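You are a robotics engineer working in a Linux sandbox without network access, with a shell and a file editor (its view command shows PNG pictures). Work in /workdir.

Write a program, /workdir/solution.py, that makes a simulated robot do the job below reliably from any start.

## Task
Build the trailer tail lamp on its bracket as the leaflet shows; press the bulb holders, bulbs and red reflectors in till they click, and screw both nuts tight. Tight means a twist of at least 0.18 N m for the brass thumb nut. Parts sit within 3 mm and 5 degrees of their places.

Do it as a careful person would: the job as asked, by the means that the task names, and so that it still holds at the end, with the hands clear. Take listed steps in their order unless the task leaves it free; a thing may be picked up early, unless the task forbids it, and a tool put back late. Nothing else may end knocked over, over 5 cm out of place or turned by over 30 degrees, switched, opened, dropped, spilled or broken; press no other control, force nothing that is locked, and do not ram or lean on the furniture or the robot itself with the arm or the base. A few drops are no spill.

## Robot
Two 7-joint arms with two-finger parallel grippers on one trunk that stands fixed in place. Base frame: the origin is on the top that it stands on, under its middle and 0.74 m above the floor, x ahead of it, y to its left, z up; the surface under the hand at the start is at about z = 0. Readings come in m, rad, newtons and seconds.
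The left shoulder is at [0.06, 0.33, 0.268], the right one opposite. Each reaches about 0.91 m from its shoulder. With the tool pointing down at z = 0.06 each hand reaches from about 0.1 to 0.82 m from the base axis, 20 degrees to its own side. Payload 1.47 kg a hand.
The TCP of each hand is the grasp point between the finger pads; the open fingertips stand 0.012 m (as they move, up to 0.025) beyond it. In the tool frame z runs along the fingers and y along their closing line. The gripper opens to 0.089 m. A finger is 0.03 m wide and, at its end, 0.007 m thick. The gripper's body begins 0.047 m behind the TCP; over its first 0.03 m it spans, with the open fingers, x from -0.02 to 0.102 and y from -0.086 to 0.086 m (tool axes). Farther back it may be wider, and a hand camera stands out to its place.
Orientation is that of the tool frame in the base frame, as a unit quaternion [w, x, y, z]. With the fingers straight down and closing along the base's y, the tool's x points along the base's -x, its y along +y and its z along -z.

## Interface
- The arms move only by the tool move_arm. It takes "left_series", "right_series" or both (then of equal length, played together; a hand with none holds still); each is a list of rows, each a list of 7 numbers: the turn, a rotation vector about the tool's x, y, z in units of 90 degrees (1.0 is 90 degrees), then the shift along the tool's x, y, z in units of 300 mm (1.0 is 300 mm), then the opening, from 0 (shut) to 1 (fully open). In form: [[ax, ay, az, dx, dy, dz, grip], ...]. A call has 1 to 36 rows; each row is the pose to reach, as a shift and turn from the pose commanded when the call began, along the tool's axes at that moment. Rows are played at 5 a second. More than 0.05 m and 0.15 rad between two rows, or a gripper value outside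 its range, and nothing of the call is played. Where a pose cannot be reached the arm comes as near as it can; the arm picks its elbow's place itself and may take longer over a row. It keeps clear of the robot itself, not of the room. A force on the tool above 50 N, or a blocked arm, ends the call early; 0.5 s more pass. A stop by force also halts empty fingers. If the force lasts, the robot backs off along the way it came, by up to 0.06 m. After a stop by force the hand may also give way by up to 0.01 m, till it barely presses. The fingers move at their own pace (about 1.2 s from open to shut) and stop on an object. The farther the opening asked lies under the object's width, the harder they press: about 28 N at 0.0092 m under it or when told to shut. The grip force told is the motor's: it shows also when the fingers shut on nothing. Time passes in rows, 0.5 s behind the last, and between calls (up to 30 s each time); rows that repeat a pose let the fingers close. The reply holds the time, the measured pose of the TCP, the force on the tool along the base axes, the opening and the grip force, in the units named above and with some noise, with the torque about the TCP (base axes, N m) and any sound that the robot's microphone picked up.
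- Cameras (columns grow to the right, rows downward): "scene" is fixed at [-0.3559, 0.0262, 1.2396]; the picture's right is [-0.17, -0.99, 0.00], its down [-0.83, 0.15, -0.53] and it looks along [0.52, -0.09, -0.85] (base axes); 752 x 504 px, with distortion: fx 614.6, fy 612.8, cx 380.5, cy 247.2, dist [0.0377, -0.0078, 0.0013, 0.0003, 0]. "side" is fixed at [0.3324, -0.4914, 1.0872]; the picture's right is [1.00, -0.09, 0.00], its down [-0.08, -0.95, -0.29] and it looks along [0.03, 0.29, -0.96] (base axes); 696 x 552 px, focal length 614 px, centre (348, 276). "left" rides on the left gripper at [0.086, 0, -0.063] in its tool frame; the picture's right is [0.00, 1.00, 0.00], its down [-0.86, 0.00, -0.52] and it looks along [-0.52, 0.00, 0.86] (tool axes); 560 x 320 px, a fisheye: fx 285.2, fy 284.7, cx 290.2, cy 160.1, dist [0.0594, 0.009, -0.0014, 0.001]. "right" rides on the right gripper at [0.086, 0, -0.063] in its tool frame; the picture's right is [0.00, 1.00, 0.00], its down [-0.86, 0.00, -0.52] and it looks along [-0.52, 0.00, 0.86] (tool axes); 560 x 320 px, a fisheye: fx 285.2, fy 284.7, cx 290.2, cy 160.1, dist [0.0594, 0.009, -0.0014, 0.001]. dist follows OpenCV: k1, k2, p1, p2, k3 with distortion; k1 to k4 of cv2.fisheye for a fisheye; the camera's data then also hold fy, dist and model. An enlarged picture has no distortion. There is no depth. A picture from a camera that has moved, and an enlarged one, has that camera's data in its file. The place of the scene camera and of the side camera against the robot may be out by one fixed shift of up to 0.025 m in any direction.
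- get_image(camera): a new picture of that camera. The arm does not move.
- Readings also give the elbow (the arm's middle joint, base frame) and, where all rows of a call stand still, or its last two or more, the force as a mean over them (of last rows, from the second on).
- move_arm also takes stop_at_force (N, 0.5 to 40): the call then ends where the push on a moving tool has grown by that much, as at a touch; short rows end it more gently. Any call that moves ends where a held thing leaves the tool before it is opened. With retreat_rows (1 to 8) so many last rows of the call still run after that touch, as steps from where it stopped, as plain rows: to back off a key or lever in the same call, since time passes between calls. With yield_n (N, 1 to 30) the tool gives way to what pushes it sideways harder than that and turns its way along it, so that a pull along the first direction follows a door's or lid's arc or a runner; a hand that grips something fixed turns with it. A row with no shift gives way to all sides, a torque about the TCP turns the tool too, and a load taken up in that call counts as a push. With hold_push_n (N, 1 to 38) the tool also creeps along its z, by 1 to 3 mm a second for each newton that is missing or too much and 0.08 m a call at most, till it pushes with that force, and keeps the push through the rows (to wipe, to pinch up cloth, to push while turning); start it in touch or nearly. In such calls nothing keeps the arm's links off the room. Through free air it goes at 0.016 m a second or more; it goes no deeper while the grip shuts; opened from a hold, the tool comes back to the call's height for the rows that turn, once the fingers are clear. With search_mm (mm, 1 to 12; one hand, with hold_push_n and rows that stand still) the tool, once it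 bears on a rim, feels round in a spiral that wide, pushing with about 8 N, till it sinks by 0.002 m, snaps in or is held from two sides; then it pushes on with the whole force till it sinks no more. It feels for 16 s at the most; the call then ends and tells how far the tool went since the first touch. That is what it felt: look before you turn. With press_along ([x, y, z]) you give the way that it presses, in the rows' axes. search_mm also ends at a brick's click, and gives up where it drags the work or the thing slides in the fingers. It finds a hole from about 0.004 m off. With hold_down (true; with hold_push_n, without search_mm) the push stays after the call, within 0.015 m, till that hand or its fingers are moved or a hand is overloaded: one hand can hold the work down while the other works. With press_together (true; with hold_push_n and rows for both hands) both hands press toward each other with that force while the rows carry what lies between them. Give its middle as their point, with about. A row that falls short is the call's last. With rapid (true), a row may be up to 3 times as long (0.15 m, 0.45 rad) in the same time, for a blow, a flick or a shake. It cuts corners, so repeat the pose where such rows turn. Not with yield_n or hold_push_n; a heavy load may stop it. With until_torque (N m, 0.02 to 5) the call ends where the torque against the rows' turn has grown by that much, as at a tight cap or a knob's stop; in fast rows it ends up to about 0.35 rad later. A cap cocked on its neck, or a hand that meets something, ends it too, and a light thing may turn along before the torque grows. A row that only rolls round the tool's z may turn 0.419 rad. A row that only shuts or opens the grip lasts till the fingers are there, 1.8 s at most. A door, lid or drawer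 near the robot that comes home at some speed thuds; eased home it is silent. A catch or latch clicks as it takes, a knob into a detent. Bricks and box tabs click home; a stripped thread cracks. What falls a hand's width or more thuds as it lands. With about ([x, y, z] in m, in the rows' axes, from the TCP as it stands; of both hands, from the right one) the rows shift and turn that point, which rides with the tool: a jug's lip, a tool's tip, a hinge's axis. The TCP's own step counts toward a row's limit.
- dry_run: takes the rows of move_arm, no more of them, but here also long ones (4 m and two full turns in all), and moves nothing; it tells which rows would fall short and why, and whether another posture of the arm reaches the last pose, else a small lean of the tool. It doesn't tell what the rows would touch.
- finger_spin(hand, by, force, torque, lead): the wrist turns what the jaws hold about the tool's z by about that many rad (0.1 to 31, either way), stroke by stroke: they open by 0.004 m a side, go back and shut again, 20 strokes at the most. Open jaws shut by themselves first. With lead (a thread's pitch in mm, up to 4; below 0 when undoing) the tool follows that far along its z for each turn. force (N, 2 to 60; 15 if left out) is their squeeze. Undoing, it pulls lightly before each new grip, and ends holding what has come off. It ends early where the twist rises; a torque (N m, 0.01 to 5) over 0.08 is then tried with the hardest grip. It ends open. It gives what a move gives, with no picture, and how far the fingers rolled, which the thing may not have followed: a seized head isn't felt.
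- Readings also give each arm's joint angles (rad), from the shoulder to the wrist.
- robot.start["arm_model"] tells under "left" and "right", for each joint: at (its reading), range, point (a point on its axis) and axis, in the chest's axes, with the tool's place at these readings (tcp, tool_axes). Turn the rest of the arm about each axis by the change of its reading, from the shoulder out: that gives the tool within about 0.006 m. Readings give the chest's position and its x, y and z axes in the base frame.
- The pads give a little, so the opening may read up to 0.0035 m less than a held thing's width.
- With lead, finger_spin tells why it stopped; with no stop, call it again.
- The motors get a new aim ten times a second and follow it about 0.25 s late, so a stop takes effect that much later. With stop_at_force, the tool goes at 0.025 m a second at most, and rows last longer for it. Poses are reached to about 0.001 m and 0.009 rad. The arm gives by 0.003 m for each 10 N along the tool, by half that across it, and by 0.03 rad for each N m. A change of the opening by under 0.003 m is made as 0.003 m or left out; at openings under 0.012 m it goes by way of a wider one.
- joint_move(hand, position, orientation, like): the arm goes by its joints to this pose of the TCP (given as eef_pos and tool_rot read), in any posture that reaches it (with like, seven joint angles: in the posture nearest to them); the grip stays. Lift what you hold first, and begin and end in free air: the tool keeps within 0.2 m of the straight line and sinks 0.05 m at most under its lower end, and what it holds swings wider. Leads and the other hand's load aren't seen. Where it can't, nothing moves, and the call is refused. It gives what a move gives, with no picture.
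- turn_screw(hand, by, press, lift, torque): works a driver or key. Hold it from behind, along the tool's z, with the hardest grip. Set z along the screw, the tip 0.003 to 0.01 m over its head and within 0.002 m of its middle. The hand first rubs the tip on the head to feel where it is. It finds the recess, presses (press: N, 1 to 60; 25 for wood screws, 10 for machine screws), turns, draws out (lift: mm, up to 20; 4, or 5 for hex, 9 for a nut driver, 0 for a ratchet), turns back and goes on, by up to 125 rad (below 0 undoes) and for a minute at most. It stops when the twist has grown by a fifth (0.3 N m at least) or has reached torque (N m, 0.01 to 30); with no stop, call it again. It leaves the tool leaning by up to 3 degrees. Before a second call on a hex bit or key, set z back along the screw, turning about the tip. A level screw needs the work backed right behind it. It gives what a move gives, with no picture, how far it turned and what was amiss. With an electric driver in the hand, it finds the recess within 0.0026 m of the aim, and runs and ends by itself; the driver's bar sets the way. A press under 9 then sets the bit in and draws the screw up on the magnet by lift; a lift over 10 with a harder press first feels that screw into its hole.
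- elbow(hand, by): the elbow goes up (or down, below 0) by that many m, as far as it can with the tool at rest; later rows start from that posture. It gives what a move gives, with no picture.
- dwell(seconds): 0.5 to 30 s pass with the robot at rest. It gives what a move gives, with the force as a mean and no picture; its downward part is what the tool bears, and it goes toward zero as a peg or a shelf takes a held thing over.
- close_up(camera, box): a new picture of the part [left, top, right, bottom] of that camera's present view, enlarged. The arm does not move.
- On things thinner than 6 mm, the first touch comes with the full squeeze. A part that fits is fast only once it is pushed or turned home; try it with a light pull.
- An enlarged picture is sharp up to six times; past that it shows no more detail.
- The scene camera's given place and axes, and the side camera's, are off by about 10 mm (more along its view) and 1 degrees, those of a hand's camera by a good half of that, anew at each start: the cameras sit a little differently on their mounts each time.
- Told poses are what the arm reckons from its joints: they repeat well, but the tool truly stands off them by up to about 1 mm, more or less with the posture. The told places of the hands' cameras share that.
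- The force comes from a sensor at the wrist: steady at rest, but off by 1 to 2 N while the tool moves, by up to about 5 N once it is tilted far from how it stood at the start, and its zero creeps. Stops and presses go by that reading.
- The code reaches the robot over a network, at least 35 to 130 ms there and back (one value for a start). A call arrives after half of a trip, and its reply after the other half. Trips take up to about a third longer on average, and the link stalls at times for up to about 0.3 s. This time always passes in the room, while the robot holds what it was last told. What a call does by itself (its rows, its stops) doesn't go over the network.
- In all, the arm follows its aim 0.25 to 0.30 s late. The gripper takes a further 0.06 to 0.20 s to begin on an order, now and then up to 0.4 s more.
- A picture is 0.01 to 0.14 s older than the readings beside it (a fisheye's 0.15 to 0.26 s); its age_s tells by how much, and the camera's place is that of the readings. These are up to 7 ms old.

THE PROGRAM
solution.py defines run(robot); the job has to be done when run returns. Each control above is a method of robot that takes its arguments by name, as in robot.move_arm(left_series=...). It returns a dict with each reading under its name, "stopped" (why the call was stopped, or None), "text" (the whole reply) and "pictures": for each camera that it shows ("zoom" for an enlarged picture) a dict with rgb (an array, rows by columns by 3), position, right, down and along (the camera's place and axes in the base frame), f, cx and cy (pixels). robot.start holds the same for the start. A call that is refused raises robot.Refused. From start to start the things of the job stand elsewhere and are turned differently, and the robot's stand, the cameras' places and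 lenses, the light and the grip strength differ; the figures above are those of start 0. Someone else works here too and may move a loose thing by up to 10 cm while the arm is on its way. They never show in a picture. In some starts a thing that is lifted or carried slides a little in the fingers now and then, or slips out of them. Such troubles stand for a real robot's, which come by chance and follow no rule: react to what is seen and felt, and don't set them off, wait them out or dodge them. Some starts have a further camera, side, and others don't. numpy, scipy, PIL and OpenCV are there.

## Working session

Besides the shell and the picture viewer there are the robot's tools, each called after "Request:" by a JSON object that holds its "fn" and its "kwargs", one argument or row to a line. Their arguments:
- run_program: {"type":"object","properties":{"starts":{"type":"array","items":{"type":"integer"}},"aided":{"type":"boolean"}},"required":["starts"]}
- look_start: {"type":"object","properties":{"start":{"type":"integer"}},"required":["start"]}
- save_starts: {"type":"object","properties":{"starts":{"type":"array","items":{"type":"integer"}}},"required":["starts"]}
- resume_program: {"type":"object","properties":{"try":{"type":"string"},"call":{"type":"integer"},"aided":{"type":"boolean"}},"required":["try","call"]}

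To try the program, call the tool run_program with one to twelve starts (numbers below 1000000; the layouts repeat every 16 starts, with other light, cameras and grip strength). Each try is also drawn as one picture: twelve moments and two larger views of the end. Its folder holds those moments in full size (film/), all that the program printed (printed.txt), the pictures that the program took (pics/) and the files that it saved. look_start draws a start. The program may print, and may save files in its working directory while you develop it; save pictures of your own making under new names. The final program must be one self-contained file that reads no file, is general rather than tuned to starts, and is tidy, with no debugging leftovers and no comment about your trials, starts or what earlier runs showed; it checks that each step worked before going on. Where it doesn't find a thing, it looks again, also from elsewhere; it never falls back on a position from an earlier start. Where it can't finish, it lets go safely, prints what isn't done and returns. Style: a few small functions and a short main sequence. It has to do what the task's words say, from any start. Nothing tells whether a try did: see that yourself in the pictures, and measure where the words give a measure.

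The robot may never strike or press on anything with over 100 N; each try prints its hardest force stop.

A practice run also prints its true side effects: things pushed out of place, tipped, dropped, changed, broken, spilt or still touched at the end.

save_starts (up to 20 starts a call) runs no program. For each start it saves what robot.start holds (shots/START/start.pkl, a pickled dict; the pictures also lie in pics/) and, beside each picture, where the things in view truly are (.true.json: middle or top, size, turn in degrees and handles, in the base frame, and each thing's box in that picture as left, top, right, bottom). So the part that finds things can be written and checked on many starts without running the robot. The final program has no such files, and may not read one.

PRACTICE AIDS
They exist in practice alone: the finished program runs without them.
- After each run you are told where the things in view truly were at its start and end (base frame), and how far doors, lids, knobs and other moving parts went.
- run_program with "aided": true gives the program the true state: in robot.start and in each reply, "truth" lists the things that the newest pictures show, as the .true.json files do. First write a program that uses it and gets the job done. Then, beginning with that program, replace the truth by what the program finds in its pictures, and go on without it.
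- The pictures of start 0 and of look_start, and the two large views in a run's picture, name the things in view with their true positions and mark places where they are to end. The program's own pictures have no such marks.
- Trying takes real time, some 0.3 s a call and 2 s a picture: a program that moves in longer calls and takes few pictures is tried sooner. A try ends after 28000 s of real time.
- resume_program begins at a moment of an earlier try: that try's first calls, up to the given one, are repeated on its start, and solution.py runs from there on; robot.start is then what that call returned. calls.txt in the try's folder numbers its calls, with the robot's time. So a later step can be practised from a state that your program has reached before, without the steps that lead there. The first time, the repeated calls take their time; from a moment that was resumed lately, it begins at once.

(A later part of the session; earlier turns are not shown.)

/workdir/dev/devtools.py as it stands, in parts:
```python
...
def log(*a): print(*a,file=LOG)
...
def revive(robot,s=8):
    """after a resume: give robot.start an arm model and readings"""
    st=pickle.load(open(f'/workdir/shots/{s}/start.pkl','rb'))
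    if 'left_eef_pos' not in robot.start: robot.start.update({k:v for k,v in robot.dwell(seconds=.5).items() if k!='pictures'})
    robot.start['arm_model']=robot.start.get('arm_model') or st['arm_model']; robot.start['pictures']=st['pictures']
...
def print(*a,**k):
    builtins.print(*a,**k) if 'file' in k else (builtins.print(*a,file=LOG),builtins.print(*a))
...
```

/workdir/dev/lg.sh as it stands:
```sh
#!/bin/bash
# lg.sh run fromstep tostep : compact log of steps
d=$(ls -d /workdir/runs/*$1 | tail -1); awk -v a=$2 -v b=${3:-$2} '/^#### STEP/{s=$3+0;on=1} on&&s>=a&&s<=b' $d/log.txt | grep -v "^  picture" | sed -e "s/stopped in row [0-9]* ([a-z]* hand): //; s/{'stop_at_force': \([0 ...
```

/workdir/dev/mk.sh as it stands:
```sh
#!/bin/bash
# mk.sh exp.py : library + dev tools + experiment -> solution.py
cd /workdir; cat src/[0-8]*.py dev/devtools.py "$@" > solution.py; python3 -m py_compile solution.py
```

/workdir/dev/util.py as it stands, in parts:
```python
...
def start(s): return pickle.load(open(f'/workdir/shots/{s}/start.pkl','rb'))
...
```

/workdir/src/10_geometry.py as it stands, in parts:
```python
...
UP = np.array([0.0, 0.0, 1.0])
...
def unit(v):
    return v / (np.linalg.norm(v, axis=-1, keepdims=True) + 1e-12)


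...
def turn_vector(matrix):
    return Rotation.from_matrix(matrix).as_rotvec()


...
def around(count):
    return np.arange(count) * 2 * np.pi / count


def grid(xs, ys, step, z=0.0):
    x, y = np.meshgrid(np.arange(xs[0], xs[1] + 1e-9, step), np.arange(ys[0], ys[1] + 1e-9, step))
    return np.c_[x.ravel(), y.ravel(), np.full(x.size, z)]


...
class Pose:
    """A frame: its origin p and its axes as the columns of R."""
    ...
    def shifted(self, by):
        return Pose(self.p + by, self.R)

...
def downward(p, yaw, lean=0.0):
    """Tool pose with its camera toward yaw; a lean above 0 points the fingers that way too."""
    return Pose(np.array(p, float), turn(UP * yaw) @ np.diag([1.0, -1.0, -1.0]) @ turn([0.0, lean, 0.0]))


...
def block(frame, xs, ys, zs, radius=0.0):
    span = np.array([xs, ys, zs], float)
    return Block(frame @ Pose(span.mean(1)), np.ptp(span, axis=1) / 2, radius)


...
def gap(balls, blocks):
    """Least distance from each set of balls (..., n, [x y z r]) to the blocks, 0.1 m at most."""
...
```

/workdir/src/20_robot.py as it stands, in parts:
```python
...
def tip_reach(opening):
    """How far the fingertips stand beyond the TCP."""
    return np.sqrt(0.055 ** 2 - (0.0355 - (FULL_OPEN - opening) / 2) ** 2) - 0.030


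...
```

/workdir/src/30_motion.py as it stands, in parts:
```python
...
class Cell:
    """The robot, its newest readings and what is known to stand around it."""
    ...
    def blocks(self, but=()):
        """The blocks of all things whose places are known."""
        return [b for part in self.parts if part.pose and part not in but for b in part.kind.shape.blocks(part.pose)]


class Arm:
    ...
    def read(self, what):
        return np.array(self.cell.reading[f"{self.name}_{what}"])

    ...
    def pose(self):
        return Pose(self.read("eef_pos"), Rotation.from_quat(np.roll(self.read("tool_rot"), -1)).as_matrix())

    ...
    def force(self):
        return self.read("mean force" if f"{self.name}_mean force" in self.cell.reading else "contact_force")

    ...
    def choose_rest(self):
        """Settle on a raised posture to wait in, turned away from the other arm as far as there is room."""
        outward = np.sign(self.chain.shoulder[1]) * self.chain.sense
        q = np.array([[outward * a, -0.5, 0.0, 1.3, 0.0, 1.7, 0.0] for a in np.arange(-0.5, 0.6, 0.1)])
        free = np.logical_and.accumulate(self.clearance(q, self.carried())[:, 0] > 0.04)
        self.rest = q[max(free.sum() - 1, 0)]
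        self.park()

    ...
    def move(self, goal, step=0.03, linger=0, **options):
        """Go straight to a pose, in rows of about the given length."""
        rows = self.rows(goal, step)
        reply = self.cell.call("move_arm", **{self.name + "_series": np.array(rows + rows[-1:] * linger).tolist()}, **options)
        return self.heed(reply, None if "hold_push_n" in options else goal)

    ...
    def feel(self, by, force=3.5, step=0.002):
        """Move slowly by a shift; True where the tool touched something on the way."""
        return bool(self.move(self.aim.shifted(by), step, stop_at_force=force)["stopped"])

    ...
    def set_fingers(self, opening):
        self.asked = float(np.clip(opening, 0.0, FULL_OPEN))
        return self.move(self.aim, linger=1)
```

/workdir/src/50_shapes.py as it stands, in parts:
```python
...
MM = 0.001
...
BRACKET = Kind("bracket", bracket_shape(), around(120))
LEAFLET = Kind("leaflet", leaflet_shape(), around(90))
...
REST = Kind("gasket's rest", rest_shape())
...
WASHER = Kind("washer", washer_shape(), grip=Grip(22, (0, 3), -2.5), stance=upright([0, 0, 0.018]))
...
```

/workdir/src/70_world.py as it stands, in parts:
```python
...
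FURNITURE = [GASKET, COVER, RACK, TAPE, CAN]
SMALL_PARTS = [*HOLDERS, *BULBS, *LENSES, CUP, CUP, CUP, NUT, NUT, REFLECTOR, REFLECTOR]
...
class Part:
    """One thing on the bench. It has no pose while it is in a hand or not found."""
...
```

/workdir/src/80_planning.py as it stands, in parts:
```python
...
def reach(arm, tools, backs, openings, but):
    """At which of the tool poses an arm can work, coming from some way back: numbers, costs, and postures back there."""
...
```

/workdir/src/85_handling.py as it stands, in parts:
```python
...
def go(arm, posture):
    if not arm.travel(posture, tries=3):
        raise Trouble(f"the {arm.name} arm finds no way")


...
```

```bash
cd /workdir && dev/lg.sh 017_start2 7 7 | head -40; grep -h "####" runs/017_start2/log.txt runs/017_start15/log.txt runs/017_start8/log.txt
```

```text
#### STEP 7 orange bulb at call 346 clock 579
plan_next: == orange bulb RELAY left cost2.5 slants .81 .79 open0.037 from [.5689 .5471 .0096] to [ .4106  .4943 -.0007] hold [-.0216  .      .0385]
  [347] 583s m l  p[.328,.4765,.6916] F[.0,.7,-.7] w0.0364 
  [348] 586s joint r  p[.5045,-.0614,.445] F[-.7,.0,.7] w0.0603 
  [349] 587s joint r  p[.3636,-.2991,.6923] F[-.8,.2,.1] w0.0603 
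  [350] 590s joint l  p[.5233,.5742,.4151] F[.0,.8,-.2] w0.0364 
  [351] 592s joint l  p[.5216,.6237,.0786] F[-.3,.8,-.3] w0.0364 
examine: orange bulb .91 moved [.357  .5733 1.0579] -> [.5693 .5477 .0106] yaw-1.012 tilt1.572
  [354] 596s m l  p[.53,.6101,.0677] F[-.2,.8,-.3] w0.0364 
  [355] 598s m l feel5 p[.5492,.5799,.032] F[-.3,1.1,-.2] w0.0364 
  [356] 600s m l  p[.5484,.5811,.0319] F[-.3,1.0,-.3] w0.0187 
  [357] 601s m l  p[.5484,.5802,.092] F[-.2,.9,-.6] w0.0185 
  [358] 605s joint l  p[.4215,.5136,.098] F[-.5,.0,.3] w0.0185 
check_load: shift [-1.493   .5829  .6256] turn [-.0002 -.0199  .0002] like ((0.4917004948461234), (0.8315789473684211))
  [361] 608s m l  p[.4206,.5142,.0582] F[-.3,.2,.4] w0.0185 
  [362] 612s m l feel2.5 p[.421,.5139,.039] F[-.6,.1,1.0] w0.0185 FORCE
  [363] 613s m l  p[.421,.5139,.039] F[-.4,.1,.5] w0.0276 
  [364] 615s m l  p[.4211,.5146,.1086] F[-.2,.2,.3] w0.0276 
plan_next: == orange bulb FIT left cost0.2 slants .00 .00 open0.037 from [ .4106  .4943 -.0007] to [.4477 .2059 .0255] hold [.     .     .0515]
  [365] 617s m l  p[.421,.5135,.1089] F[-.2,.2,.4] w0.0364 
  [366] 620s joint l  p[.4103,.4943,.1204] F[-.4,.7,-.3] w0.0364 
examine: orange bulb .21 moved [ .1411 -.1037  1.6251] -> [.4108 .4942 .0009] yaw2.618 tilt0.000
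examine: orange bulb .19 moved [ 2.6891 -1.1523 -.1118] -> [ .407   .4967 -.0008] yaw0.000 tilt0.000
examine: orange bulb .29 moved [ 2.3788  2.9079 -3.913 ] -> [.4459 .4706 .0055] yaw2.475 tilt1.563
examine: orange bulb .16 moved [-.6034  1.211   .8144] -> [.4474 .4744 .0102] yaw-0.491 tilt1.574
examine: orange bulb .28 moved [1.3195 3.1936 1.0237] -> [.4386 .4671 .0104] yaw-0.920 tilt1.593
examine: orange bulb .25 moved [-3.3778  1.6416  1.7993] -> [.4471 .4816 .0112] yaw2.846 tilt1.550
examine: orange bulb .18 moved [-.1589 -.002  -.0271] -> [.4237 .4887 .043 ] yaw3.142 tilt3.142
take_stock: missing orange bulb | hunches 
  [369] 623s joint l  p[.3721,.5166,.2256] F[-.1,.3,.2] w0.0364 
take_stock: missing orange bulb | hunches orange bulb .36 [.424 .486]
  [372] 626s joint l  p[.4096,.4864,.1598] F[.0,.4,.1] w0.0364 
examine: orange bulb .09 moved [-3.8835  1.0927  .2969] -> [.4188 .4954 .0433] yaw-3.142 tilt3.142
take_stock: missing orange bulb | hunches orange bulb .36 [.424 .486], orange bulb .30 [.43  .498]
  [375] 631s joint l  p[.3982,.4734,.2293] F[-.1,.3,-.1] w0.0364 
take_stock: missing orange bulb | hunches 
  [378] 635s joint l  p[.2962,.5401,.226] F[-.2,.4,.0] w0.0364 
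take_stock: missing orange bulb | hunches orange bulb .42 [.424 .485], orange bulb .41 [.426 .484], orange bulb .39 [.426 .484], orange bulb .33 [.409 .497], orange bulb .30 [.434 .48 ]
  [381] 640s joint l  p[.4367,.4777,.1607] F[-.1,.3,-.1] w0.0364 
examine: orange bulb .30 moved [ 2.7914 -.9987  .1575] -> [.4036 .4999 .0432] yaw3.142 tilt3.142
#### STEP 0 gasket at call 123 clock 234
#### STEP 1 orange holder at call 143 clock 267
#### STEP 2 red holder at call 206 clock 369
#### STEP 3 white holder at call 242 clock 419
#### STEP 4 cup at call 277 clock 476
#### STEP 5 cup at call 299 clock 509
#### STEP 6 cup at call 323 clock 546
#### STEP 7 orange bulb at call 346 clock 579
#### STEP 0 gasket at call 66 clock 98
#### STEP 1 orange holder at call 90 clock 166
#### STEP 2 red holder at call 125 clock 214
#### STEP 3 white holder at call 182 clock 314
#### STEP 4 cup at call 218 clock 366
#### STEP 5 cup at call 239 clock 399
#### STEP 6 cup at call 258 clock 428
#### STEP 7 orange bulb at call 281 clock 475
#### STEP 0 gasket at call 67 clock 101
#### STEP 1 orange holder at call 87 clock 165
#### STEP 2 red holder at call 126 clock 235
#### STEP 3 white holder at call 166 clock 298
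```

```bash
cd /workdir && dev/lg.sh 017_start2 2 6 | grep -v joint | grep -E "STEP|plan_n|check_l|lamp_in|feel|push|snap|examine.* \.[5-9][0-9] moved|again" | W=170 cut -c1-175; 
```

```text
#### STEP 2 red holder at call 206 clock 369
plan_next: == red holder FIT left cost0.1 slants .00 .00 open0.042 from [ .5556  .1519 -.0006] to [.4039 .162  .0115] hold [.     .     .0409]
examine: red holder .77 moved [ .5803  .2874 -.4018] -> [ .5562  .1522 -.001 ] yaw-0.393 tilt0.000
  [214] 382s m l feel5 p[.557,.1515,.0405] F[.1,.4,.2] w0.0416 
check_load: shift [-.5666 -.2505  1.0889] turn [-.0007 -.016  -.0001] like ((0.4466879261882926), (0.9263157894736842))
lamp_in: shift [ .3343 -.0304 -.4041] yaw -.0009 tilt .0025
  [223] 394s m l feel3.5 p[.4046,.162,.0507] F[.7,.4,-1.8] w0.0237 FORCE
examine: red holder .87 moved [-.0891  .4164  5.4839] -> [.4041 .1624 .0096] yaw-0.393 tilt0.000
examine: red holder .87 moved [-.06    .4074  .5609] -> [.4042 .1624 .0097] yaw-0.393 tilt0.000
  [233] 406s m l feel3 p[.4042,.162,.0629] F[.1,.5,.6] w0.0117 FORCE
  [238] 415s m l  p[.4031,.1624,.0577] F[.4,.2,12.5] w0.0117 heard: snap
examine: red holder .87 moved [-.7533 -.0189 -5.9138] -> [.4034 .1624 .0037] yaw-0.393 tilt0.000
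#### STEP 3 white holder at call 242 clock 419
plan_next: == white holder FIT left cost0.2 slants .00 .00 open0.042 from [ .695   .3957 -.0018] to [.3601 .1181 .0115] hold [.     .     .0409]
examine: white holder .79 moved [-.2369  .3235  .873 ] -> [ .6947  .396  -.0009] yaw-0.785 tilt0.000
  [248] 429s m l feel5 p[.6946,.3961,.0399] F[.3,.7,.1] w0.0416 
check_load: shift [-.9917 -1.8102  .3986] turn [-.004  -.0202 -.0001] like ((0.342880824169943), (0.8526315789473684))
lamp_in: shift [ .1577  .14   -.5049] yaw -.0016 tilt .0030
  [257] 441s m l feel3.5 p[.3584,.1182,.0532] F[1.0,.5,.0] w0.0239 FORCE
  [258] 451s m l {push: 8,s: 3} p[.3589,.1181,.0485] F[.0,2.9,.8] w0.0239 went: [.0002,.0,-.0019] | it sank and bears again,or is held from two sides
examine: white holder .84 moved [-.0499  .3843  3.5156] -> [.3601 .1187 .0073] yaw-1.571 tilt0.000
examine: white holder .84 moved [-.0445  .3262 -1.4054] -> [.3601 .1186 .0074] yaw-1.571 tilt0.000
  [268] 464s m l feel3 p[.3603,.118,.0611] F[-.1,.2,.7] w0.012 FORCE
  [273] 472s m l  p[.36,.1177,.0568] F[1.9,-1.7,11.6] w0.0125 heard: snap
examine: white holder .89 moved [ .0376 -.02   -4.5239] -> [.3602 .1186 .0029] yaw-1.571 tilt0.000
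#### STEP 4 cup at call 277 clock 476
plan_next: == cup FIT left cost0.0 slants .00 .00 open0.069 from [ .4232  .0087 -.0004] to [.4477 .2059 .021 ] hold [.     .     .0325]
examine: cup .72 moved [-.2667  .2141 -.6237] -> [ .4229  .0089 -.001 ] yaw-0.393 tilt0.000
  [285] 488s m l feel5 p[.4226,.009,.0313] F[.3,.1,.2] w0.0689 
check_load: shift [ 3.2051 -.0157 -2.3815] turn [-.0022  .0297  .    ] like ((0.6775016947414431), (0.8660714285714286))
lamp_in: shift [-.0668 -.1372 -.543 ] yaw .0003 tilt .0030
  [294] 501s m l feel3.5 p[.445,.2055,.0642] F[.2,.1,.3] w0.0507 FORCE
  [295] 505s m l {push: 8,s: 3} p[.4471,.2068,.0493] F[.4,.9,.8] w0.0507 went: [.0009,.0016,-.0144] | it sank and bears again,or is held from two sides
examine: cup .80 moved [-.3009  .6449 -.3115] -> [.4473 .2065 .017 ] yaw0.001 tilt0.000
examine: cup .81 moved [-.2872  .6372 -1.2915] -> [.4473 .2065 .017 ] yaw0.001 tilt0.000
examine: cup .51 moved [  .1629   .2966 -11.8005] -> [.4478 .2061 .0205] yaw0.001 tilt0.000
#### STEP 5 cup at call 299 clock 509
plan_next: == cup FIT right cost1.3 slants .39 .39 open0.069 from [ .1972  .295  -.0002] to [.4039 .162  .021 ] hold [.0021 .     .0366]
examine: cup .75 moved [-1.1316  .7473 -.2043] -> [ .196   .2957 -.0004] yaw3.142 tilt0.000
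  [310] 529s m r feel5 p[.1935,.2959,.0361] F[-.2,-.1,.8] w0.0689 
check_load: shift [-.5137  .2767 -.8114] turn [ .0027  .0004 -.0012] like ((0.5194218402107599), (1.0))
lamp_in: shift [-.0384  .5011  .382 ] yaw .0001 tilt .0025
  [319] 541s m r feel3.5 p[.402,.1619,.0549] F[-1.4,-.1,1.1] w0.0507 FORCE
examine: cup .88 moved [-.2694 -.4858 -.6812] -> [.4036 .162  .0177] yaw-2.748 tilt0.000
examine: cup .88 moved [-.2674 -.4877 -1.6792] -> [.4036 .162  .0177] yaw-2.748 tilt0.000
#### STEP 6 cup at call 323 clock 546
plan_next: == cup FIT right cost0.3 slants .00 .00 open0.069 from [.0271 .1039 .0005] to [.3601 .1181 .021 ] hold [.     .     .0325]
examine: cup .81 moved [-1.5274  .167  -.3497] -> [.0256 .1041 .0001] yaw1.963 tilt0.000
  [332] 559s m r feel5 p[.0254,.1042,.0331] F[-.8,-.1,.8] w0.0689 
check_load: shift [ .7431  .3935 -.1169] turn [ .0019  .0007 -.0001] like ((0.6424676193157481), (0.8947368421052632))
lamp_in: shift [-.5144  .7825  .284 ] yaw .0006 tilt .0043
  [342] 575s m r feel3.5 p[.3587,.1193,.0513] F[-.7,-.4,1.3] w0.0499 FORCE
examine: cup .85 moved [-.0596  .2895 -.4164] -> [.3595 .1192 .0177] yaw1.180 tilt0.000
examine: cup .85 moved [-.0542  .2961 -1.409 ] -> [.3595 .1192 .0177] yaw1.180 tilt0.000
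```

```bash
cd /workdir && dev/lg.sh 017_start8 1 3 | grep -v joint | head -150 | cut -c1-165
```

```text
#### STEP 1 orange holder at call 87 clock 165
plan_next: == orange holder FIT right cost1.2 slants .39 .39 open0.042 from [ .1927  .2691 -.0008] to [.3709 .0122 .0115] hold [.0012 .     .0448]
  [88] 168s m r  p[.3715,-.0505,.1046] F[.0,.4,.3] w0.0416 
examine: orange holder .79 moved [-1.4735  .474  -.7585] -> [ .1913  .2695 -.0015] yaw2.749 tilt0.000
  [93] 173s m r  p[.207,.2625,.0894] F[-.4,.5,.0] w0.0416 
  [94] 174s m r  p[.2081,.2632,.0891] F[-.5,.6,.0] w0.0416 
  [95] 175s m r  p[.2088,.2622,.0902] F[-.5,.3,.1] w0.0416 
  [96] 177s m r feel5 p[.1908,.2702,.0438] F[-.4,.3,.2] w0.0416 
  [97] 179s m r  p[.1911,.2695,.0438] F[-.6,.1,.1] w0.0228 
  [98] 180s m r  p[.1899,.2699,.1032] F[-.4,.3,-.2] w0.0228 
check_load: shift [-1.5558  .4452  1.3408] turn [ .0011  .0108 -.0005] like ((0.514525421907684), (0.8795180722891566))
lamp_in: shift [-.2402 -.6505 -.1213] yaw .0016 tilt .0007
  [103] 186s m r  p[.3721,.0128,.0716] F[-.3,.3,-.3] w0.0228 
  [104] 187s m r  p[.3729,.0131,.0734] F[-.7,.1,-.1] w0.0228 
  [105] 188s m r  p[.3731,.0132,.0721] F[-.5,-.1,.4] w0.0228 
  [106] 190s m r feel3.5 p[.3728,.0123,.0579] F[-.4,.7,.2] w0.0228 FORCE
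  [107] 208s m r {push: 8,s: 3} p[.3697,.0121,.0525] F[-4.4,-2.3,6.4] w0.0228 went: [-.0034,-.0006,-.0054]
  [108] 210s m r  p[.3697,.012,.0525] F[-.5,.2,.2] w0.0332 
  [109] 211s m r  p[.3713,.0128,.1213] F[-.8,.2,-.4] w0.0332 
examine: orange holder .86 moved [-.0101  .5496  3.4279] -> [.3706 .0121 .0078] yaw-2.747 tilt0.000
examine: orange holder .20 moved [-.2627  .4412  .2805] -> [.3703 .012  .0186] yaw-2.747 tilt0.000
examine: orange holder .86 moved [-.0181  .5925 -1.5469] -> [.3706 .0121 .0078] yaw-2.747 tilt0.000
  [112] 214s m r  p[.3714,.0129,.121] F[-.6,.3,-.2] w0.012 
  [114] 217s m r  p[.3708,.0121,.0748] F[-.2,.2,.2] w0.012 
  [115] 219s m r feel3 p[.3703,.012,.0616] F[-.5,.0,.8] w0.012 FORCE
  [116] 220s m r  p[.3703,.012,.0616] F[-1.1,-.5,3.1] w0.012 
  [117] 222s m r  p[.3703,.0121,.0616] F[-2.6,-2.0,7.3] w0.012 
  [118] 224s m r  p[.3706,.0123,.0615] F[-3.3,-2.1,12.3] w0.012 
  [119] 225s m r  p[.3706,.0122,.0614] F[-1.8,-1.5,14.8] w0.012 
  [120] 227s m r  p[.3701,.0122,.0613] F[-.3,-1.1,18.7] w0.012 
  [121] 229s m r  p[.3694,.0113,.061] F[2.2,1.4,19.9] w0.0124 
  [122] 231s m r  p[.3682,.0103,.0583] F[4.1,5.7,18.4] w0.0124 heard: snap
  [123] 233s m r  p[.3706,.0118,.0617] F[-.5,.3,-.2] w0.012 
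  [124] 234s m r  p[.3708,.0118,.1275] F[-.1,.2,-.2] w0.012 
examine: orange holder .91 moved [-.1702  .0377 -2.6083] -> [.3704 .0121 .0052] yaw-2.747 tilt0.000
examine: orange holder .21 moved [-.3964 -.6556  1.7222] -> [.3702 .0114 .0235] yaw-2.747 tilt0.000
examine: orange holder .91 moved [-.0819  .0889 -7.4314] -> [.3705 .0122 .0053] yaw-2.747 tilt0.000
#### STEP 2 red holder at call 126 clock 235
plan_next: == red holder FIT right cost0.6 slants .20 .20 open0.042 from [ .2953  .3719 -.0009] to [ .371  -.0498  .0115] hold [.0028 .     .0434]
  [127] 238s m r  p[.3707,.0119,.1276] F[-.1,.4,.1] w0.042 
examine: red holder .89 moved [-.0981  .4043  .3466] -> [ .2952  .3723 -.0005] yaw1.571 tilt0.000
  [131] 243s m r  p[.2954,.3649,.0925] F[.0,-.1,.1] w0.042 
  [132] 244s m r  p[.2952,.3658,.0915] F[.0,.0,.1] w0.042 
  [133] 244s m r  p[.2957,.365,.0916] F[-.4,-.1,.0] w0.042 
  [134] 247s m r feel5 p[.2953,.3754,.043] F[-.2,.0,.3] w0.042 
  [135] 249s m r  p[.2953,.3754,.0428] F[.0,.3,.5] w0.024 
  [136] 250s m r  p[.2949,.375,.103] F[-.2,.2,-.2] w0.024 
check_load: shift [-1.3116  .0793 -.2814] turn [ .0007 -.0136  .0002] like ((0.2918875253921549), (0.8723404255319149))
lamp_in: shift [-.236   .5552  .5143] yaw -.0001 tilt .0013
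  [141] 257s m r  p[.3668,-.0498,.0697] F[-.2,.2,.0] w0.024 
  [142] 258s m r  p[.3668,-.0497,.0709] F[-.2,.1,-.1] w0.024 
  [143] 259s m r  p[.3678,-.049,.0709] F[-.3,.0,-.7] w0.024 
  [144] 261s m r feel3.5 p[.3674,-.0494,.0557] F[-.2,.4,-.2] w0.024 FORCE
  [145] 269s m r {push: 8,s: 3} p[.3672,-.0502,.0525] F[-.5,.1,.4] w0.024 went: [-.0001,-.0011,-.0012] | it sank and bears again,or is held from two sides
  [146] 271s m r  p[.3672,-.0501,.0524] F[-.1,.4,-.2] w0.0328 
  [147] 272s m r  p[.3677,-.0506,.1226] F[-.3,.3,-.3] w0.0328 
examine: red holder .89 moved [-.1397 -.2878  4.8942] -> [ .3706 -.0495  .0099] yaw-3.142 tilt0.000
examine: red holder .22 moved [ 1.2795 -.14    2.7803] -> [ .372  -.0494  .0218] yaw-3.142 tilt0.000
examine: red holder .90 moved [-.1546 -.2976  .205 ] -> [ .3706 -.0495  .0102] yaw-3.142 tilt0.000
  [150] 276s m r  p[.3679,-.0505,.1223] F[-.3,.4,-.2] w0.012 
  [152] 278s m r  p[.3703,-.0499,.074] F[.4,.6,.1] w0.012 
  [153] 279s m r  p[.3708,-.0495,.0752] F[.4,.2,.1] w0.012 
  [154] 279s m r  p[.3712,-.0492,.0741] F[.0,.1,.2] w0.012 
  [155] 282s m r feel3 p[.3714,-.0495,.0626] F[.0,-.5,.7] w0.012 FORCE
  [156] 283s m r  p[.3709,-.0497,.0626] F[1.6,.7,2.6] w0.012 
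  [157] 285s m r  p[.371,-.0494,.0625] F[-.8,-1.3,7.6] w0.012 
  [158] 286s m r  p[.3718,-.0491,.0622] F[-3.7,-2.2,12.0] w0.012 
  [159] 288s m r  p[.3727,-.0491,.062] F[-3.3,-2.2,15.9] w0.012 
  [160] 290s m r  p[.373,-.049,.0615] F[-5.0,-1.2,21.5] w0.012 
  [161] 292s m r  p[.3724,-.0492,.0607] F[-3.1,-.9,23.7] w0.0124 
  [162] 294s m r  p[.3706,-.0498,.057] F[-2.2,3.9,19.9] w0.0128 heard: snap
  [163] 295s m r  p[.371,-.0494,.0626] F[.2,.1,-.5] w0.012 
  [164] 297s m r  p[.3692,-.0498,.1279] F[.0,.0,-.4] w0.012 
examine: red holder .88 moved [ .5462  .2399 -6.6317] -> [ .3711 -.0493  .0036] yaw-3.142 tilt0.000
examine: red holder .18 moved [-1.0961  .374   .5407] -> [ .3695 -.0492  .0248] yaw-3.127 tilt0.066
examine: red holder .22 moved [1.0088 .5392 .3227] -> [ .3716 -.049   .0155] yaw-0.053 tilt0.052
#### STEP 3 white holder at call 166 clock 298
plan_next: == white holder FIT left cost0.4 slants .00 .00 open0.042 from [ .6922  .3398 -.0007] to [ .371  -.1118  .0115] hold [.     .     .0409]
  [167] 300s m l  p[.3281,.4767,.6921] F[-.4,-.6,-.2] w0.042 
examine: white holder .78 moved [-.4832 -.283   .1929] -> [ .6917  .3395 -.0005] yaw-2.356 tilt0.000
  [174] 312s m l  p[.6918,.3394,.0904] F[-.3,-.5,.1] w0.042 
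  [175] 314s m l feel5 p[.6917,.3394,.0403] F[.2,-.8,.1] w0.042 
  [176] 316s m l  p[.6918,.3393,.0403] F[-.1,-.7,.0] w0.0 
  [177] 318s m l  p[.6918,.3392,.0402] F[-.1,-.7,-.1] w0.0413 
  [178] 319s m l  p[.6913,.3396,.1103] F[.1,-.6,.0] w0.0413 
the fingers did not close on the white holder; trying again
plan_next: == white holder FIT left cost0.4 slants .00 .00 open0.042 from [ .6917  .3395 -.0005] to [ .371  -.1118  .0115] hold [.     .     .0409]
  [179] 320s m l  p[.6914,.3395,.1101] F[-.2,-.6,.0] w0.0413 
examine: white holder .03 moved [ 2.5257 -.4189  .3974] -> [ .6943  .339  -.0001] yaw-2.356 tilt0.000
take_stock: missing white holder | hunches 
take_stock: missing  | hunches 
plan_next: == white holder FIT left cost2.5 slants .39 .39 open0.033 from [ .6997  .4253 -.0003] to [ .371  -.1118  .0115] hold [.0012 .     .0448]
  [186] 329s m l  p[.6704,.303,.2212] F[-.3,-1.0,-.5] w0.0332 
examine: white holder .39 moved [.2734 1.0261 .2294] -> [ .7     .4263 -.0001] yaw-1.178 tilt0.000
take_stock: missing white holder | hunches 
take_stock: missing  | hunches 
plan_next: == white holder FIT left cost2.8 slants .39 .39 open0.033 from [ .6998  .4257 -.0005] to [ .371  -.1118  .0115] hold [.0012 .     .0448]
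  [194] 343s m l  p[.6632,.4467,.2207] F[-.6,-.7,-.2] w0.0332 
examine: white holder .87 moved [ .016  -.215   .0066] -> [ .6999  .4255 -.0005] yaw-1.178 tilt0.000
  [199] 351s m l  p[.6927,.4414,.0901] F[-.2,-.6,-.4] w0.0332 
  [200] 352s m l  p[.6933,.4434,.0912] F[-.4,-.6,.0] w0.0332 
  [201] 353s m l  p[.6928,.4419,.0903] F[-.4,-.7,-.2] w0.0332 
  [202] 356s m l feel5 p[.7004,.4234,.0438] F[-.5,-.6,.0] w0.0332 
  [203] 357s m l  p[.7004,.4236,.0439] F[-.3,-.5,.2] w0.024 
  [204] 359s m l  p[.7002,.4248,.1044] F[-.5,-.6,-.3] w0.024 
check_load: shift [-1.1815 -.4797 -1.0054] turn [-.0001 -.0129 -.0001] like ((0.17014324608703946), (0.9295774647887324))
lamp_in: shift [-.4291 -.0566  .1443] yaw .0001 tilt .0020
  [209] 365s m l  p[.368,-.1136,.0705] F[-.1,-.7,-.4] w0.024 
  [210] 368s m l feel3.5 p[.369,-.1131,.0552] F[.1,-.7,-.3] w0.024 FORCE
  [211] 369s m l  p[.3679,-.1135,.0552] F[.0,-.5,-.1] w0.0328 
  [212] 370s m l  p[.3687,-.1136,.126] F[.0,-.6,-.6] w0.0328 
examine: white holder .86 moved [-.1669 -.4049  6.4498] -> [ .3704 -.1123  .011 ] yaw-2.356 tilt0.000
examine: white holder .87 moved [-.1847 -.4284 -7.2297] -> [ .3704 -.1123  .0113] yaw-2.356 tilt0.000
examine: white holder .87 moved [-.1787 -.4142  1.5796] -> [ .3704 -.1123  .0111] yaw-2.356 tilt0.000
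  [215] 373s m l  p[.3682,-.1137,.1256] F[.0,-.4,-.7] w0.012 
  [217] 376s m l  p[.3702,-.1118,.0746] F[-.5,-.5,-.1] w0.012 
  [218] 377s m l  p[.3705,-.1127,.0747] F[-.2,-.8,.0] w0.012 
  [219] 378s m l  p[.3706,-.1126,.0733] F[-.3,-.7,-.2] w0.012 
  [220] 380s m l feel3 p[.3704,-.1131,.0642] F[-.5,-.4,.6] w0.012 FORCE
  [221] 381s m l  p[.3701,-.1126,.0642] F[.2,-1.1,2.5] w0.012 
  [222] 383s m l  p[.3706,-.1127,.0639] F[-1.4,.9,6.6] w0.012 
  [223] 384s m l  p[.3708,-.1134,.0633] F[-2.8,3.4,9.9] w0.0128 
  [224] 386s m l  p[.3709,-.114,.0623] F[-2.6,3.9,13.0] w0.0128 
  [225] 388s m l  p[.3706,-.1136,.0614] F[-2.2,4.8,15.9] w0.0128 
  [226] 390s m l  p[.3704,-.1132,.0608] F[-.6,5.4,18.8] w0.0128 
  [227] 392s m l  p[.37,-.1127,.0572] F[3.3,2.9,16.4] w0.0128 heard: snap
  [228] 393s m l  p[.3705,-.1126,.0642] F[-.2,-.7,-.2] w0.012 
  [229] 394s m l  p[.3698,-.1113,.1275] F[-.1,-.3,-.4] w0.012 
examine: white holder .28 moved [-.4653 -.841  -4.1426] -> [ .3699 -.1131  .0072] yaw-2.356 tilt0.000
examine: white holder .20 moved [-1.8928 -.7318  .7674] -> [ .3685 -.113   .0261] yaw-2.356 tilt0.000
examine: white holder .18 moved [-.1975 -.0795 -.938 ] -> [ .3702 -.1124  .0154] yaw-2.356 tilt0.000
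take_stock: missing white holder | hunches white holder .31 [ .291 -.197]
examine: white holder .39 moved [2.1817 .2022 .4371] -> [ .3056 -.1683  .0124] yaw-3.140 tilt1.521
examine: white holder .23 moved [ 1.7257  .3152 -.5361] -> [ .3046 -.1974  .0115] yaw2.951 tilt1.570
examine: white holder .09 moved [-.2113  1.3127 -.1309] -> [ .2863 -.1899  .0279] yaw-3.142 tilt3.142
examine: white holder .46 moved [-.0241 -.2415 -.4251] -> [ .3056 -.1685  .012 ] yaw-3.140 tilt1.522
take_stock: missing white holder | hunches white holder .31 [ .291 -.197], white holder .46 [ .292 -.169]
take_stock: missing white holder | hunches 
take_stock: missing white holder | hunches white holder .34 [ .541 -.157], white holder .31 [ .541 -.192]
take_stock: missing white holder | hunches white holder .34 [ .541 -.157], white holder .31 [ .541 -.192]
examine: white holder .11 moved [2.7983 .0967 .0123] -> [ .5575 -.141   .012 ] yaw0.011 tilt1.596
examine: white holder .20 moved [ .7799  1.2393 -.0047] -> [ .5579 -.1843  .012 ] yaw0.005 tilt1.602
examine: white holder .01 moved [ .6271 -7.5977 -.0028] -> [ .5398 -.1292  .028 ] yaw3.142 tilt3.142
take_stock: missing white holder | hunches white holder .31 [ .541 -.192]
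take_stock: missing white holder | hunches white holder .35 [ .541 -.145]
examine: white holder .15 moved [ 1.4752 -3.1908  .0214] -> [ .5586 -.2189  .012 ] yaw3.081 tilt1.556
take_stock: missing white holder | hunches white holder .35 [ .541 -.145]
take_stock: missing white holder | hunches white holder .39 [ .455 -.039], white holder .34 [ .448 -.038], white holder .33 [ .432 -.039]
take_stock: missing white holder | hunches white holder .39 [ .455 -.039], white holder .34 [ .448 -.038], white holder .33 [ .432 -.039]
take_stock: missing white holder | hunches white holder .43 [ .257 -.323], white holder .31 [ .289 -.199]
```

```bash
cd /workdir && grep -l yield_n dev/*.py; dev/lg.sh 017_start15 7 7 | head -12; cat >> dev/devtools.py <<'EOF'
def load_state(robot,d,k,fresh=False):
    """a Cell as it was at the beginning of step k of the run in folder d"""
    if not fresh: revive(robot,int(d.split('start')[-1])%16)
    S=pickle.load(open(f'/workdir/runs/{d}/state{k:02d}.pkl','rb')); c=Cell(robot); c.n=0 if fresh else S['n']; c.lamp=Pose(*S['lamp'])
    c.parts=[Part(BRACKET)]+[Part(kind) for kind in [LEAFLET,REST,*FURNITURE,*SMALL_PARTS,WASHER,WASHER]]
    for p,(P,*r) in zip(c.parts,S['parts']): p.pose=P and Pose(*P); p.last_seen,p.handled,p.clicked,p.fitted=r
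    c.keep_out={"wall": block(c.lamp, (-2, 2), (0.39, 1), (0, 2))}
    for a,(e,rest,resting,asked,aim) in zip(c.arms,S['arms']):
        a.camera_error=Pose(*e)
        if not fresh: a.rest,a.resting,a.asked,a.aim=rest,resting,asked,Pose(*aim)
    if fresh:
        for a in c.arms: a.choose_rest()
    return c
def which_start(robot,dirs):
    for d in dirs:
        st=pickle.load(open(f'/workdir/shots/{int(d.split("start")[-1])}/start.pkl','rb'))
        if np.allclose(st['left_eef_pos']+st['right_eef_pos'],robot.start['left_eef_pos']+robot.start['right_eef_pos'],atol=.002): return d
class Watchdog(BaseException): pass
LIMIT=dict(total=2600,step=420,since=0)
_call2=Cell.call
def _watched(self,control,**a):
    t=self.reading['clock']
    if t>LIMIT['total'] or t>LIMIT['since']+LIMIT['step']: raise Watchdog()
    return _call2(self,control,**a)
Cell.call=_watched
_inst2=install
def install(cell,step):
    LIMIT['since']=cell.reading['clock']; return _inst2(cell,step)
_run=run
def run(robot):
    try: _run(robot)
    except Watchdog: print('WATCHDOG')
EOF
cat > dev/e10.py <<'EOF'
def run(robot):
    d=which_start(robot,['017_start2','017_start4','017_start8','017_start15']); c=load_state(robot,d,0,True); rng=np.random.default_rng(int(d.split('start')[-1])); D=[]
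    spots=c.lamp@grid((-0.58,0.58),(-0.33,0.33),0.02); spots=spots[gap(np.c_[spots,np.full(len(spots),.02)][:,None],c.own+c.blocks())>.02]
    def rec(a,tag):
        D.append(dict(tag=tag,arm=a.name,q=a.joints,aim=(a.aim.p,a.aim.R),pose=(a.pose.p,a.pose.R),F=a.force,T=a.read('wrist_torque'))); pickle.dump(D,open('press.pkl','wb'))
    a=c.arms[int(d.split('start')[-1]) in (8,15)]
    for r in (.26,.42,.56,.68):
        for _ in range(30):
            ok=spots[np.abs(np.linalg.norm(spots[:,:2]-a.chain.shoulder[:2],axis=1)-r)<.02]; p=ok[rng.integers(len(ok))]
            tools=[downward(p+UP*tip_reach(.012),y) for y in around(8)]; k,cost,q=reach(a,tools,[UP*.05]*8,(.012,),[])
            if len(k): break
        i=np.argmin(cost+rng.random(len(k))*.5); tool=tools[k[i]]; a.set_fingers(.012); go(a,q[i]); a.move(tool.shifted(UP*.006),linger=3); rec(a,'free')
        a.feel(-UP*.012,2); a.move(a.aim,linger=2); rec(a,'touch'); t=a.aim; out=unit((p-a.chain.shoulder)*[1,1,0]); side=np.cross(UP,out)
        for dz,do,ds in((3,-1,0),(6,-3,0),(9,-5,0),(9,-5,1.5),(9,-6.5,0),(12,-7,0)):
            a.move(t.shifted((-UP*dz+out*do+side*ds)*MM),.001,linger=3); rec(a,'load')
            if a.force[2]>33: break
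        a.move(t,.003,linger=2); rec(a,'back')
        log('yield test',r); a.move(a.aim,linger=20,hold_push_n=25,yield_n=1.5); rec(a,'yield'); log('   tilt',turn_vector(a.pose.R@tool.R.T),'drift',(a.pose.p-t.p)*1000)
        a.move(tool.shifted(UP*.07),.012)
EOF
dev/mk.sh dev/e10.py
```

```text
#### STEP 7 orange bulb at call 281 clock 475
plan_next: == orange bulb RELAY left cost2.8 slants .80 .79 open0.037 from [.3246 .4181 .0098] to [ .2972  .4956 -.0007] hold [-.0209  .      .0406]
  [282] 480s m l  p[.3559,.1221,.1161] F[-.2,.4,.3] w0.0363 
  [283] joint_move REFUSED it found no way there; nothing moved {'position': [.242, .455, .079], 'like': [-1.93, -.639, .7, 3.089, 1.244, 1.321, -2.633]}
  [284] 483s joint l  p[.2484,.5093,.1196] F[-.2,.4,.5] w0.0363 
  [285] joint_move REFUSED it found no way there; nothing moved {'position': [.242, .455, .079], 'like': [-1.93, -.639, .7, 3.089, 1.244, 1.321, -2.633]}
  [286] 485s joint l  p[.305,.5096,.1765] F[-.1,.3,.5] w0.0363 
  [287] joint_move REFUSED it found no way there; nothing moved {'position': [.242, .455, .079], 'like': [-1.93, -.639, .7, 3.089, 1.244, 1.321, -2.633]}
the left arm finds no way; trying again
plan_next: == orange bulb RELAY left cost3.3 slants .80 .79 open0.037 from [.3246 .4181 .0098] to [ .2972  .4956 -.0007] hold [-.0209  .      .0406]
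  [288] 488s m l  p[.3049,.5096,.1761] F[-.5,.5,.4] w0.0363 
  [289] joint_move REFUSED it found no way there; nothing moved {'position': [.242, .455, .079], 'like': [-1.93, -.639, .7, 3.089, 1.244, 1.321, -2.633]}
```

Request:
{"fn": "run_program", "kwargs": {
  "starts": [2,8]
}}

```text
start 2: the program crashed; ended at 54 s after 23 calls; force stops 0; side effects: none; picture: runs/018_start2/film.png
truly, at the start (base frame, m): blue lamp gasket middle [0.549, 0.324, 0.014], turned -46.0 degrees; black lamp cover middle [0.298, -0.05, 0.017], turned -47.0 degrees; chrome reflector cup middle [0.025, 0.104, 0.013], turned 105.0 degrees; orange lamp lens middle [0.083, -0.062, 0.019], turned -91.0 degrees; chrome reflector cup middle [0.422, 0.009, 0.013], turned 21.0 degrees; red lamp lens middle [0.094, -0.185, 0.019], turned 21.0 degrees; chrome reflector cup middle [0.196, 0.296, 0.013], turned 158.0 degrees; white lamp lens middle [0.247, -0.122, 0.019], turned 146.0 degrees; nylon washer middle [0.625, 0.487, 0.02], turned -154.0 degrees; nylon washer middle [0.58, 0.465, 0.02], turned -154.0 degrees; orange bulb holder middle [0.839, 0.206, 0.014], turned -43.0 degrees; orange lamp bulb middle [0.556, 0.567, 0.009], turned 36.0 degrees; red bulb holder middle [0.555, 0.153, 0.014], turned 112.0 degrees; red lamp bulb middle [0.527, 0.076, 0.009], turned -176.0 degrees; white bulb holder middle [0.693, 0.397, 0.014], turned -172.0 degrees; white lamp bulb middle [0.744, 0.427, 0.009], turned -123.0 degrees
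truly, at the end (base frame, m): blue lamp gasket middle [0.549, 0.324, 0.014], turned -46.0 degrees; black lamp cover middle [0.298, -0.05, 0.017], turned -47.0 degrees; chrome reflector cup middle [0.025, 0.104, 0.013], turned 105.0 degrees; orange lamp lens middle [0.083, -0.062, 0.019], turned -91.0 degrees; chrome reflector cup middle [0.422, 0.009, 0.013], turned 21.0 degrees; red lamp lens middle [0.094, -0.185, 0.019], turned 21.0 degrees; chrome reflector cup middle [0.196, 0.296, 0.013], turned 158.0 degrees; white lamp lens middle [0.247, -0.122, 0.019], turned 146.0 degrees; nylon washer middle [0.625, 0.487, 0.02], turned -154.0 degrees; nylon washer middle [0.58, 0.465, 0.02], turned -154.0 degrees; orange bulb holder middle [0.839, 0.206, 0.014], turned -43.0 degrees; orange lamp bulb middle [0.556, 0.567, 0.009], turned 36.0 degrees; red bulb holder middle [0.555, 0.153, 0.014], turned 112.0 degrees; red lamp bulb middle [0.527, 0.076, 0.009], turned -176.0 degrees; white bulb holder middle [0.693, 0.397, 0.014], turned -172.0 degrees; white lamp bulb middle [0.744, 0.427, 0.009], turned -123.0 degrees
Traceback (most recent call last):
  File "solution.py", line 1612, in run
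    i=np.argmin(cost+rng.random(len(k))*.5); tool=tools[k[i]]; a.set_fingers(.012); go(a,q[i]); a.move(tool.shifted(UP*.006),linger=3); rec(a,'free')
                                                                                    ~~^^^^^^^^
  File "solution.py", line 1258, in go
    raise Trouble(f"the {arm.name} arm finds no way")
<run_path>.Trouble: the left arm finds no way

start 8: the program ran to its end; ended at 131 s after 63 calls; force stops 0; side effects: none; picture: runs/018_start8/film.png
truly, at the start (base frame, m): blue lamp gasket middle [0.37, 0.175, 0.014], turned 0.0 degrees; black lamp cover middle [0.37, -0.275, 0.017], turned 0.0 degrees; chrome reflector cup middle [0.198, -0.104, 0.013], turned -145.0 degrees; orange lamp lens middle [0.375, -0.447, 0.019], turned 80.0 degrees; chrome reflector cup middle [0.541, -0.356, 0.013], turned -111.0 degrees; red lamp lens middle [0.182, -0.276, 0.019], turned 78.0 degrees; chrome reflector cup middle [0.251, -0.391, 0.013], turned 126.0 degrees; white lamp lens middle [0.527, -0.462, 0.019], turned -157.0 degrees; nylon washer middle [0.25, 0.31, 0.02], turned -90.0 degrees; nylon washer middle [0.25, 0.26, 0.02], turned -90.0 degrees; orange bulb holder middle [0.192, 0.269, 0.014], turned -166.0 degrees; orange lamp bulb middle [0.461, -0.002, 0.009], turned -107.0 degrees; red bulb holder middle [0.294, 0.372, 0.014], turned -73.0 degrees; red lamp bulb middle [0.424, 0.309, 0.009], turned -88.0 degrees; white bulb holder middle [0.691, 0.34, 0.014], turned -53.0 degrees; white lamp bulb middle [0.504, 0.405, 0.009], turned 167.0 degrees
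truly, at the end (base frame, m): blue lamp gasket middle [0.37, 0.175, 0.014], turned 0.0 degrees; black lamp cover middle [0.37, -0.275, 0.017], turned 0.0 degrees; chrome reflector cup middle [0.198, -0.104, 0.013], turned -145.0 degrees; orange lamp lens middle [0.375, -0.447, 0.019], turned 80.0 degrees; chrome reflector cup middle [0.541, -0.356, 0.013], turned -111.0 degrees; red lamp lens middle [0.182, -0.276, 0.019], turned 78.0 degrees; chrome reflector cup middle [0.251, -0.391, 0.013], turned 126.0 degrees; white lamp lens middle [0.527, -0.462, 0.019], turned -157.0 degrees; nylon washer middle [0.25, 0.31, 0.02], turned -90.0 degrees; nylon washer middle [0.25, 0.26, 0.02], turned -90.0 degrees; orange bulb holder middle [0.192, 0.269, 0.014], turned -166.0 degrees; orange lamp bulb middle [0.461, -0.002, 0.009], turned -107.0 degrees; red bulb holder middle [0.294, 0.372, 0.014], turned -73.0 degrees; red lamp bulb middle [0.424, 0.309, 0.009], turned -88.0 degrees; white bulb holder middle [0.691, 0.34, 0.014], turned -53.0 degrees; white lamp bulb middle [0.504, 0.405, 0.009], turned 167.0 degrees
```

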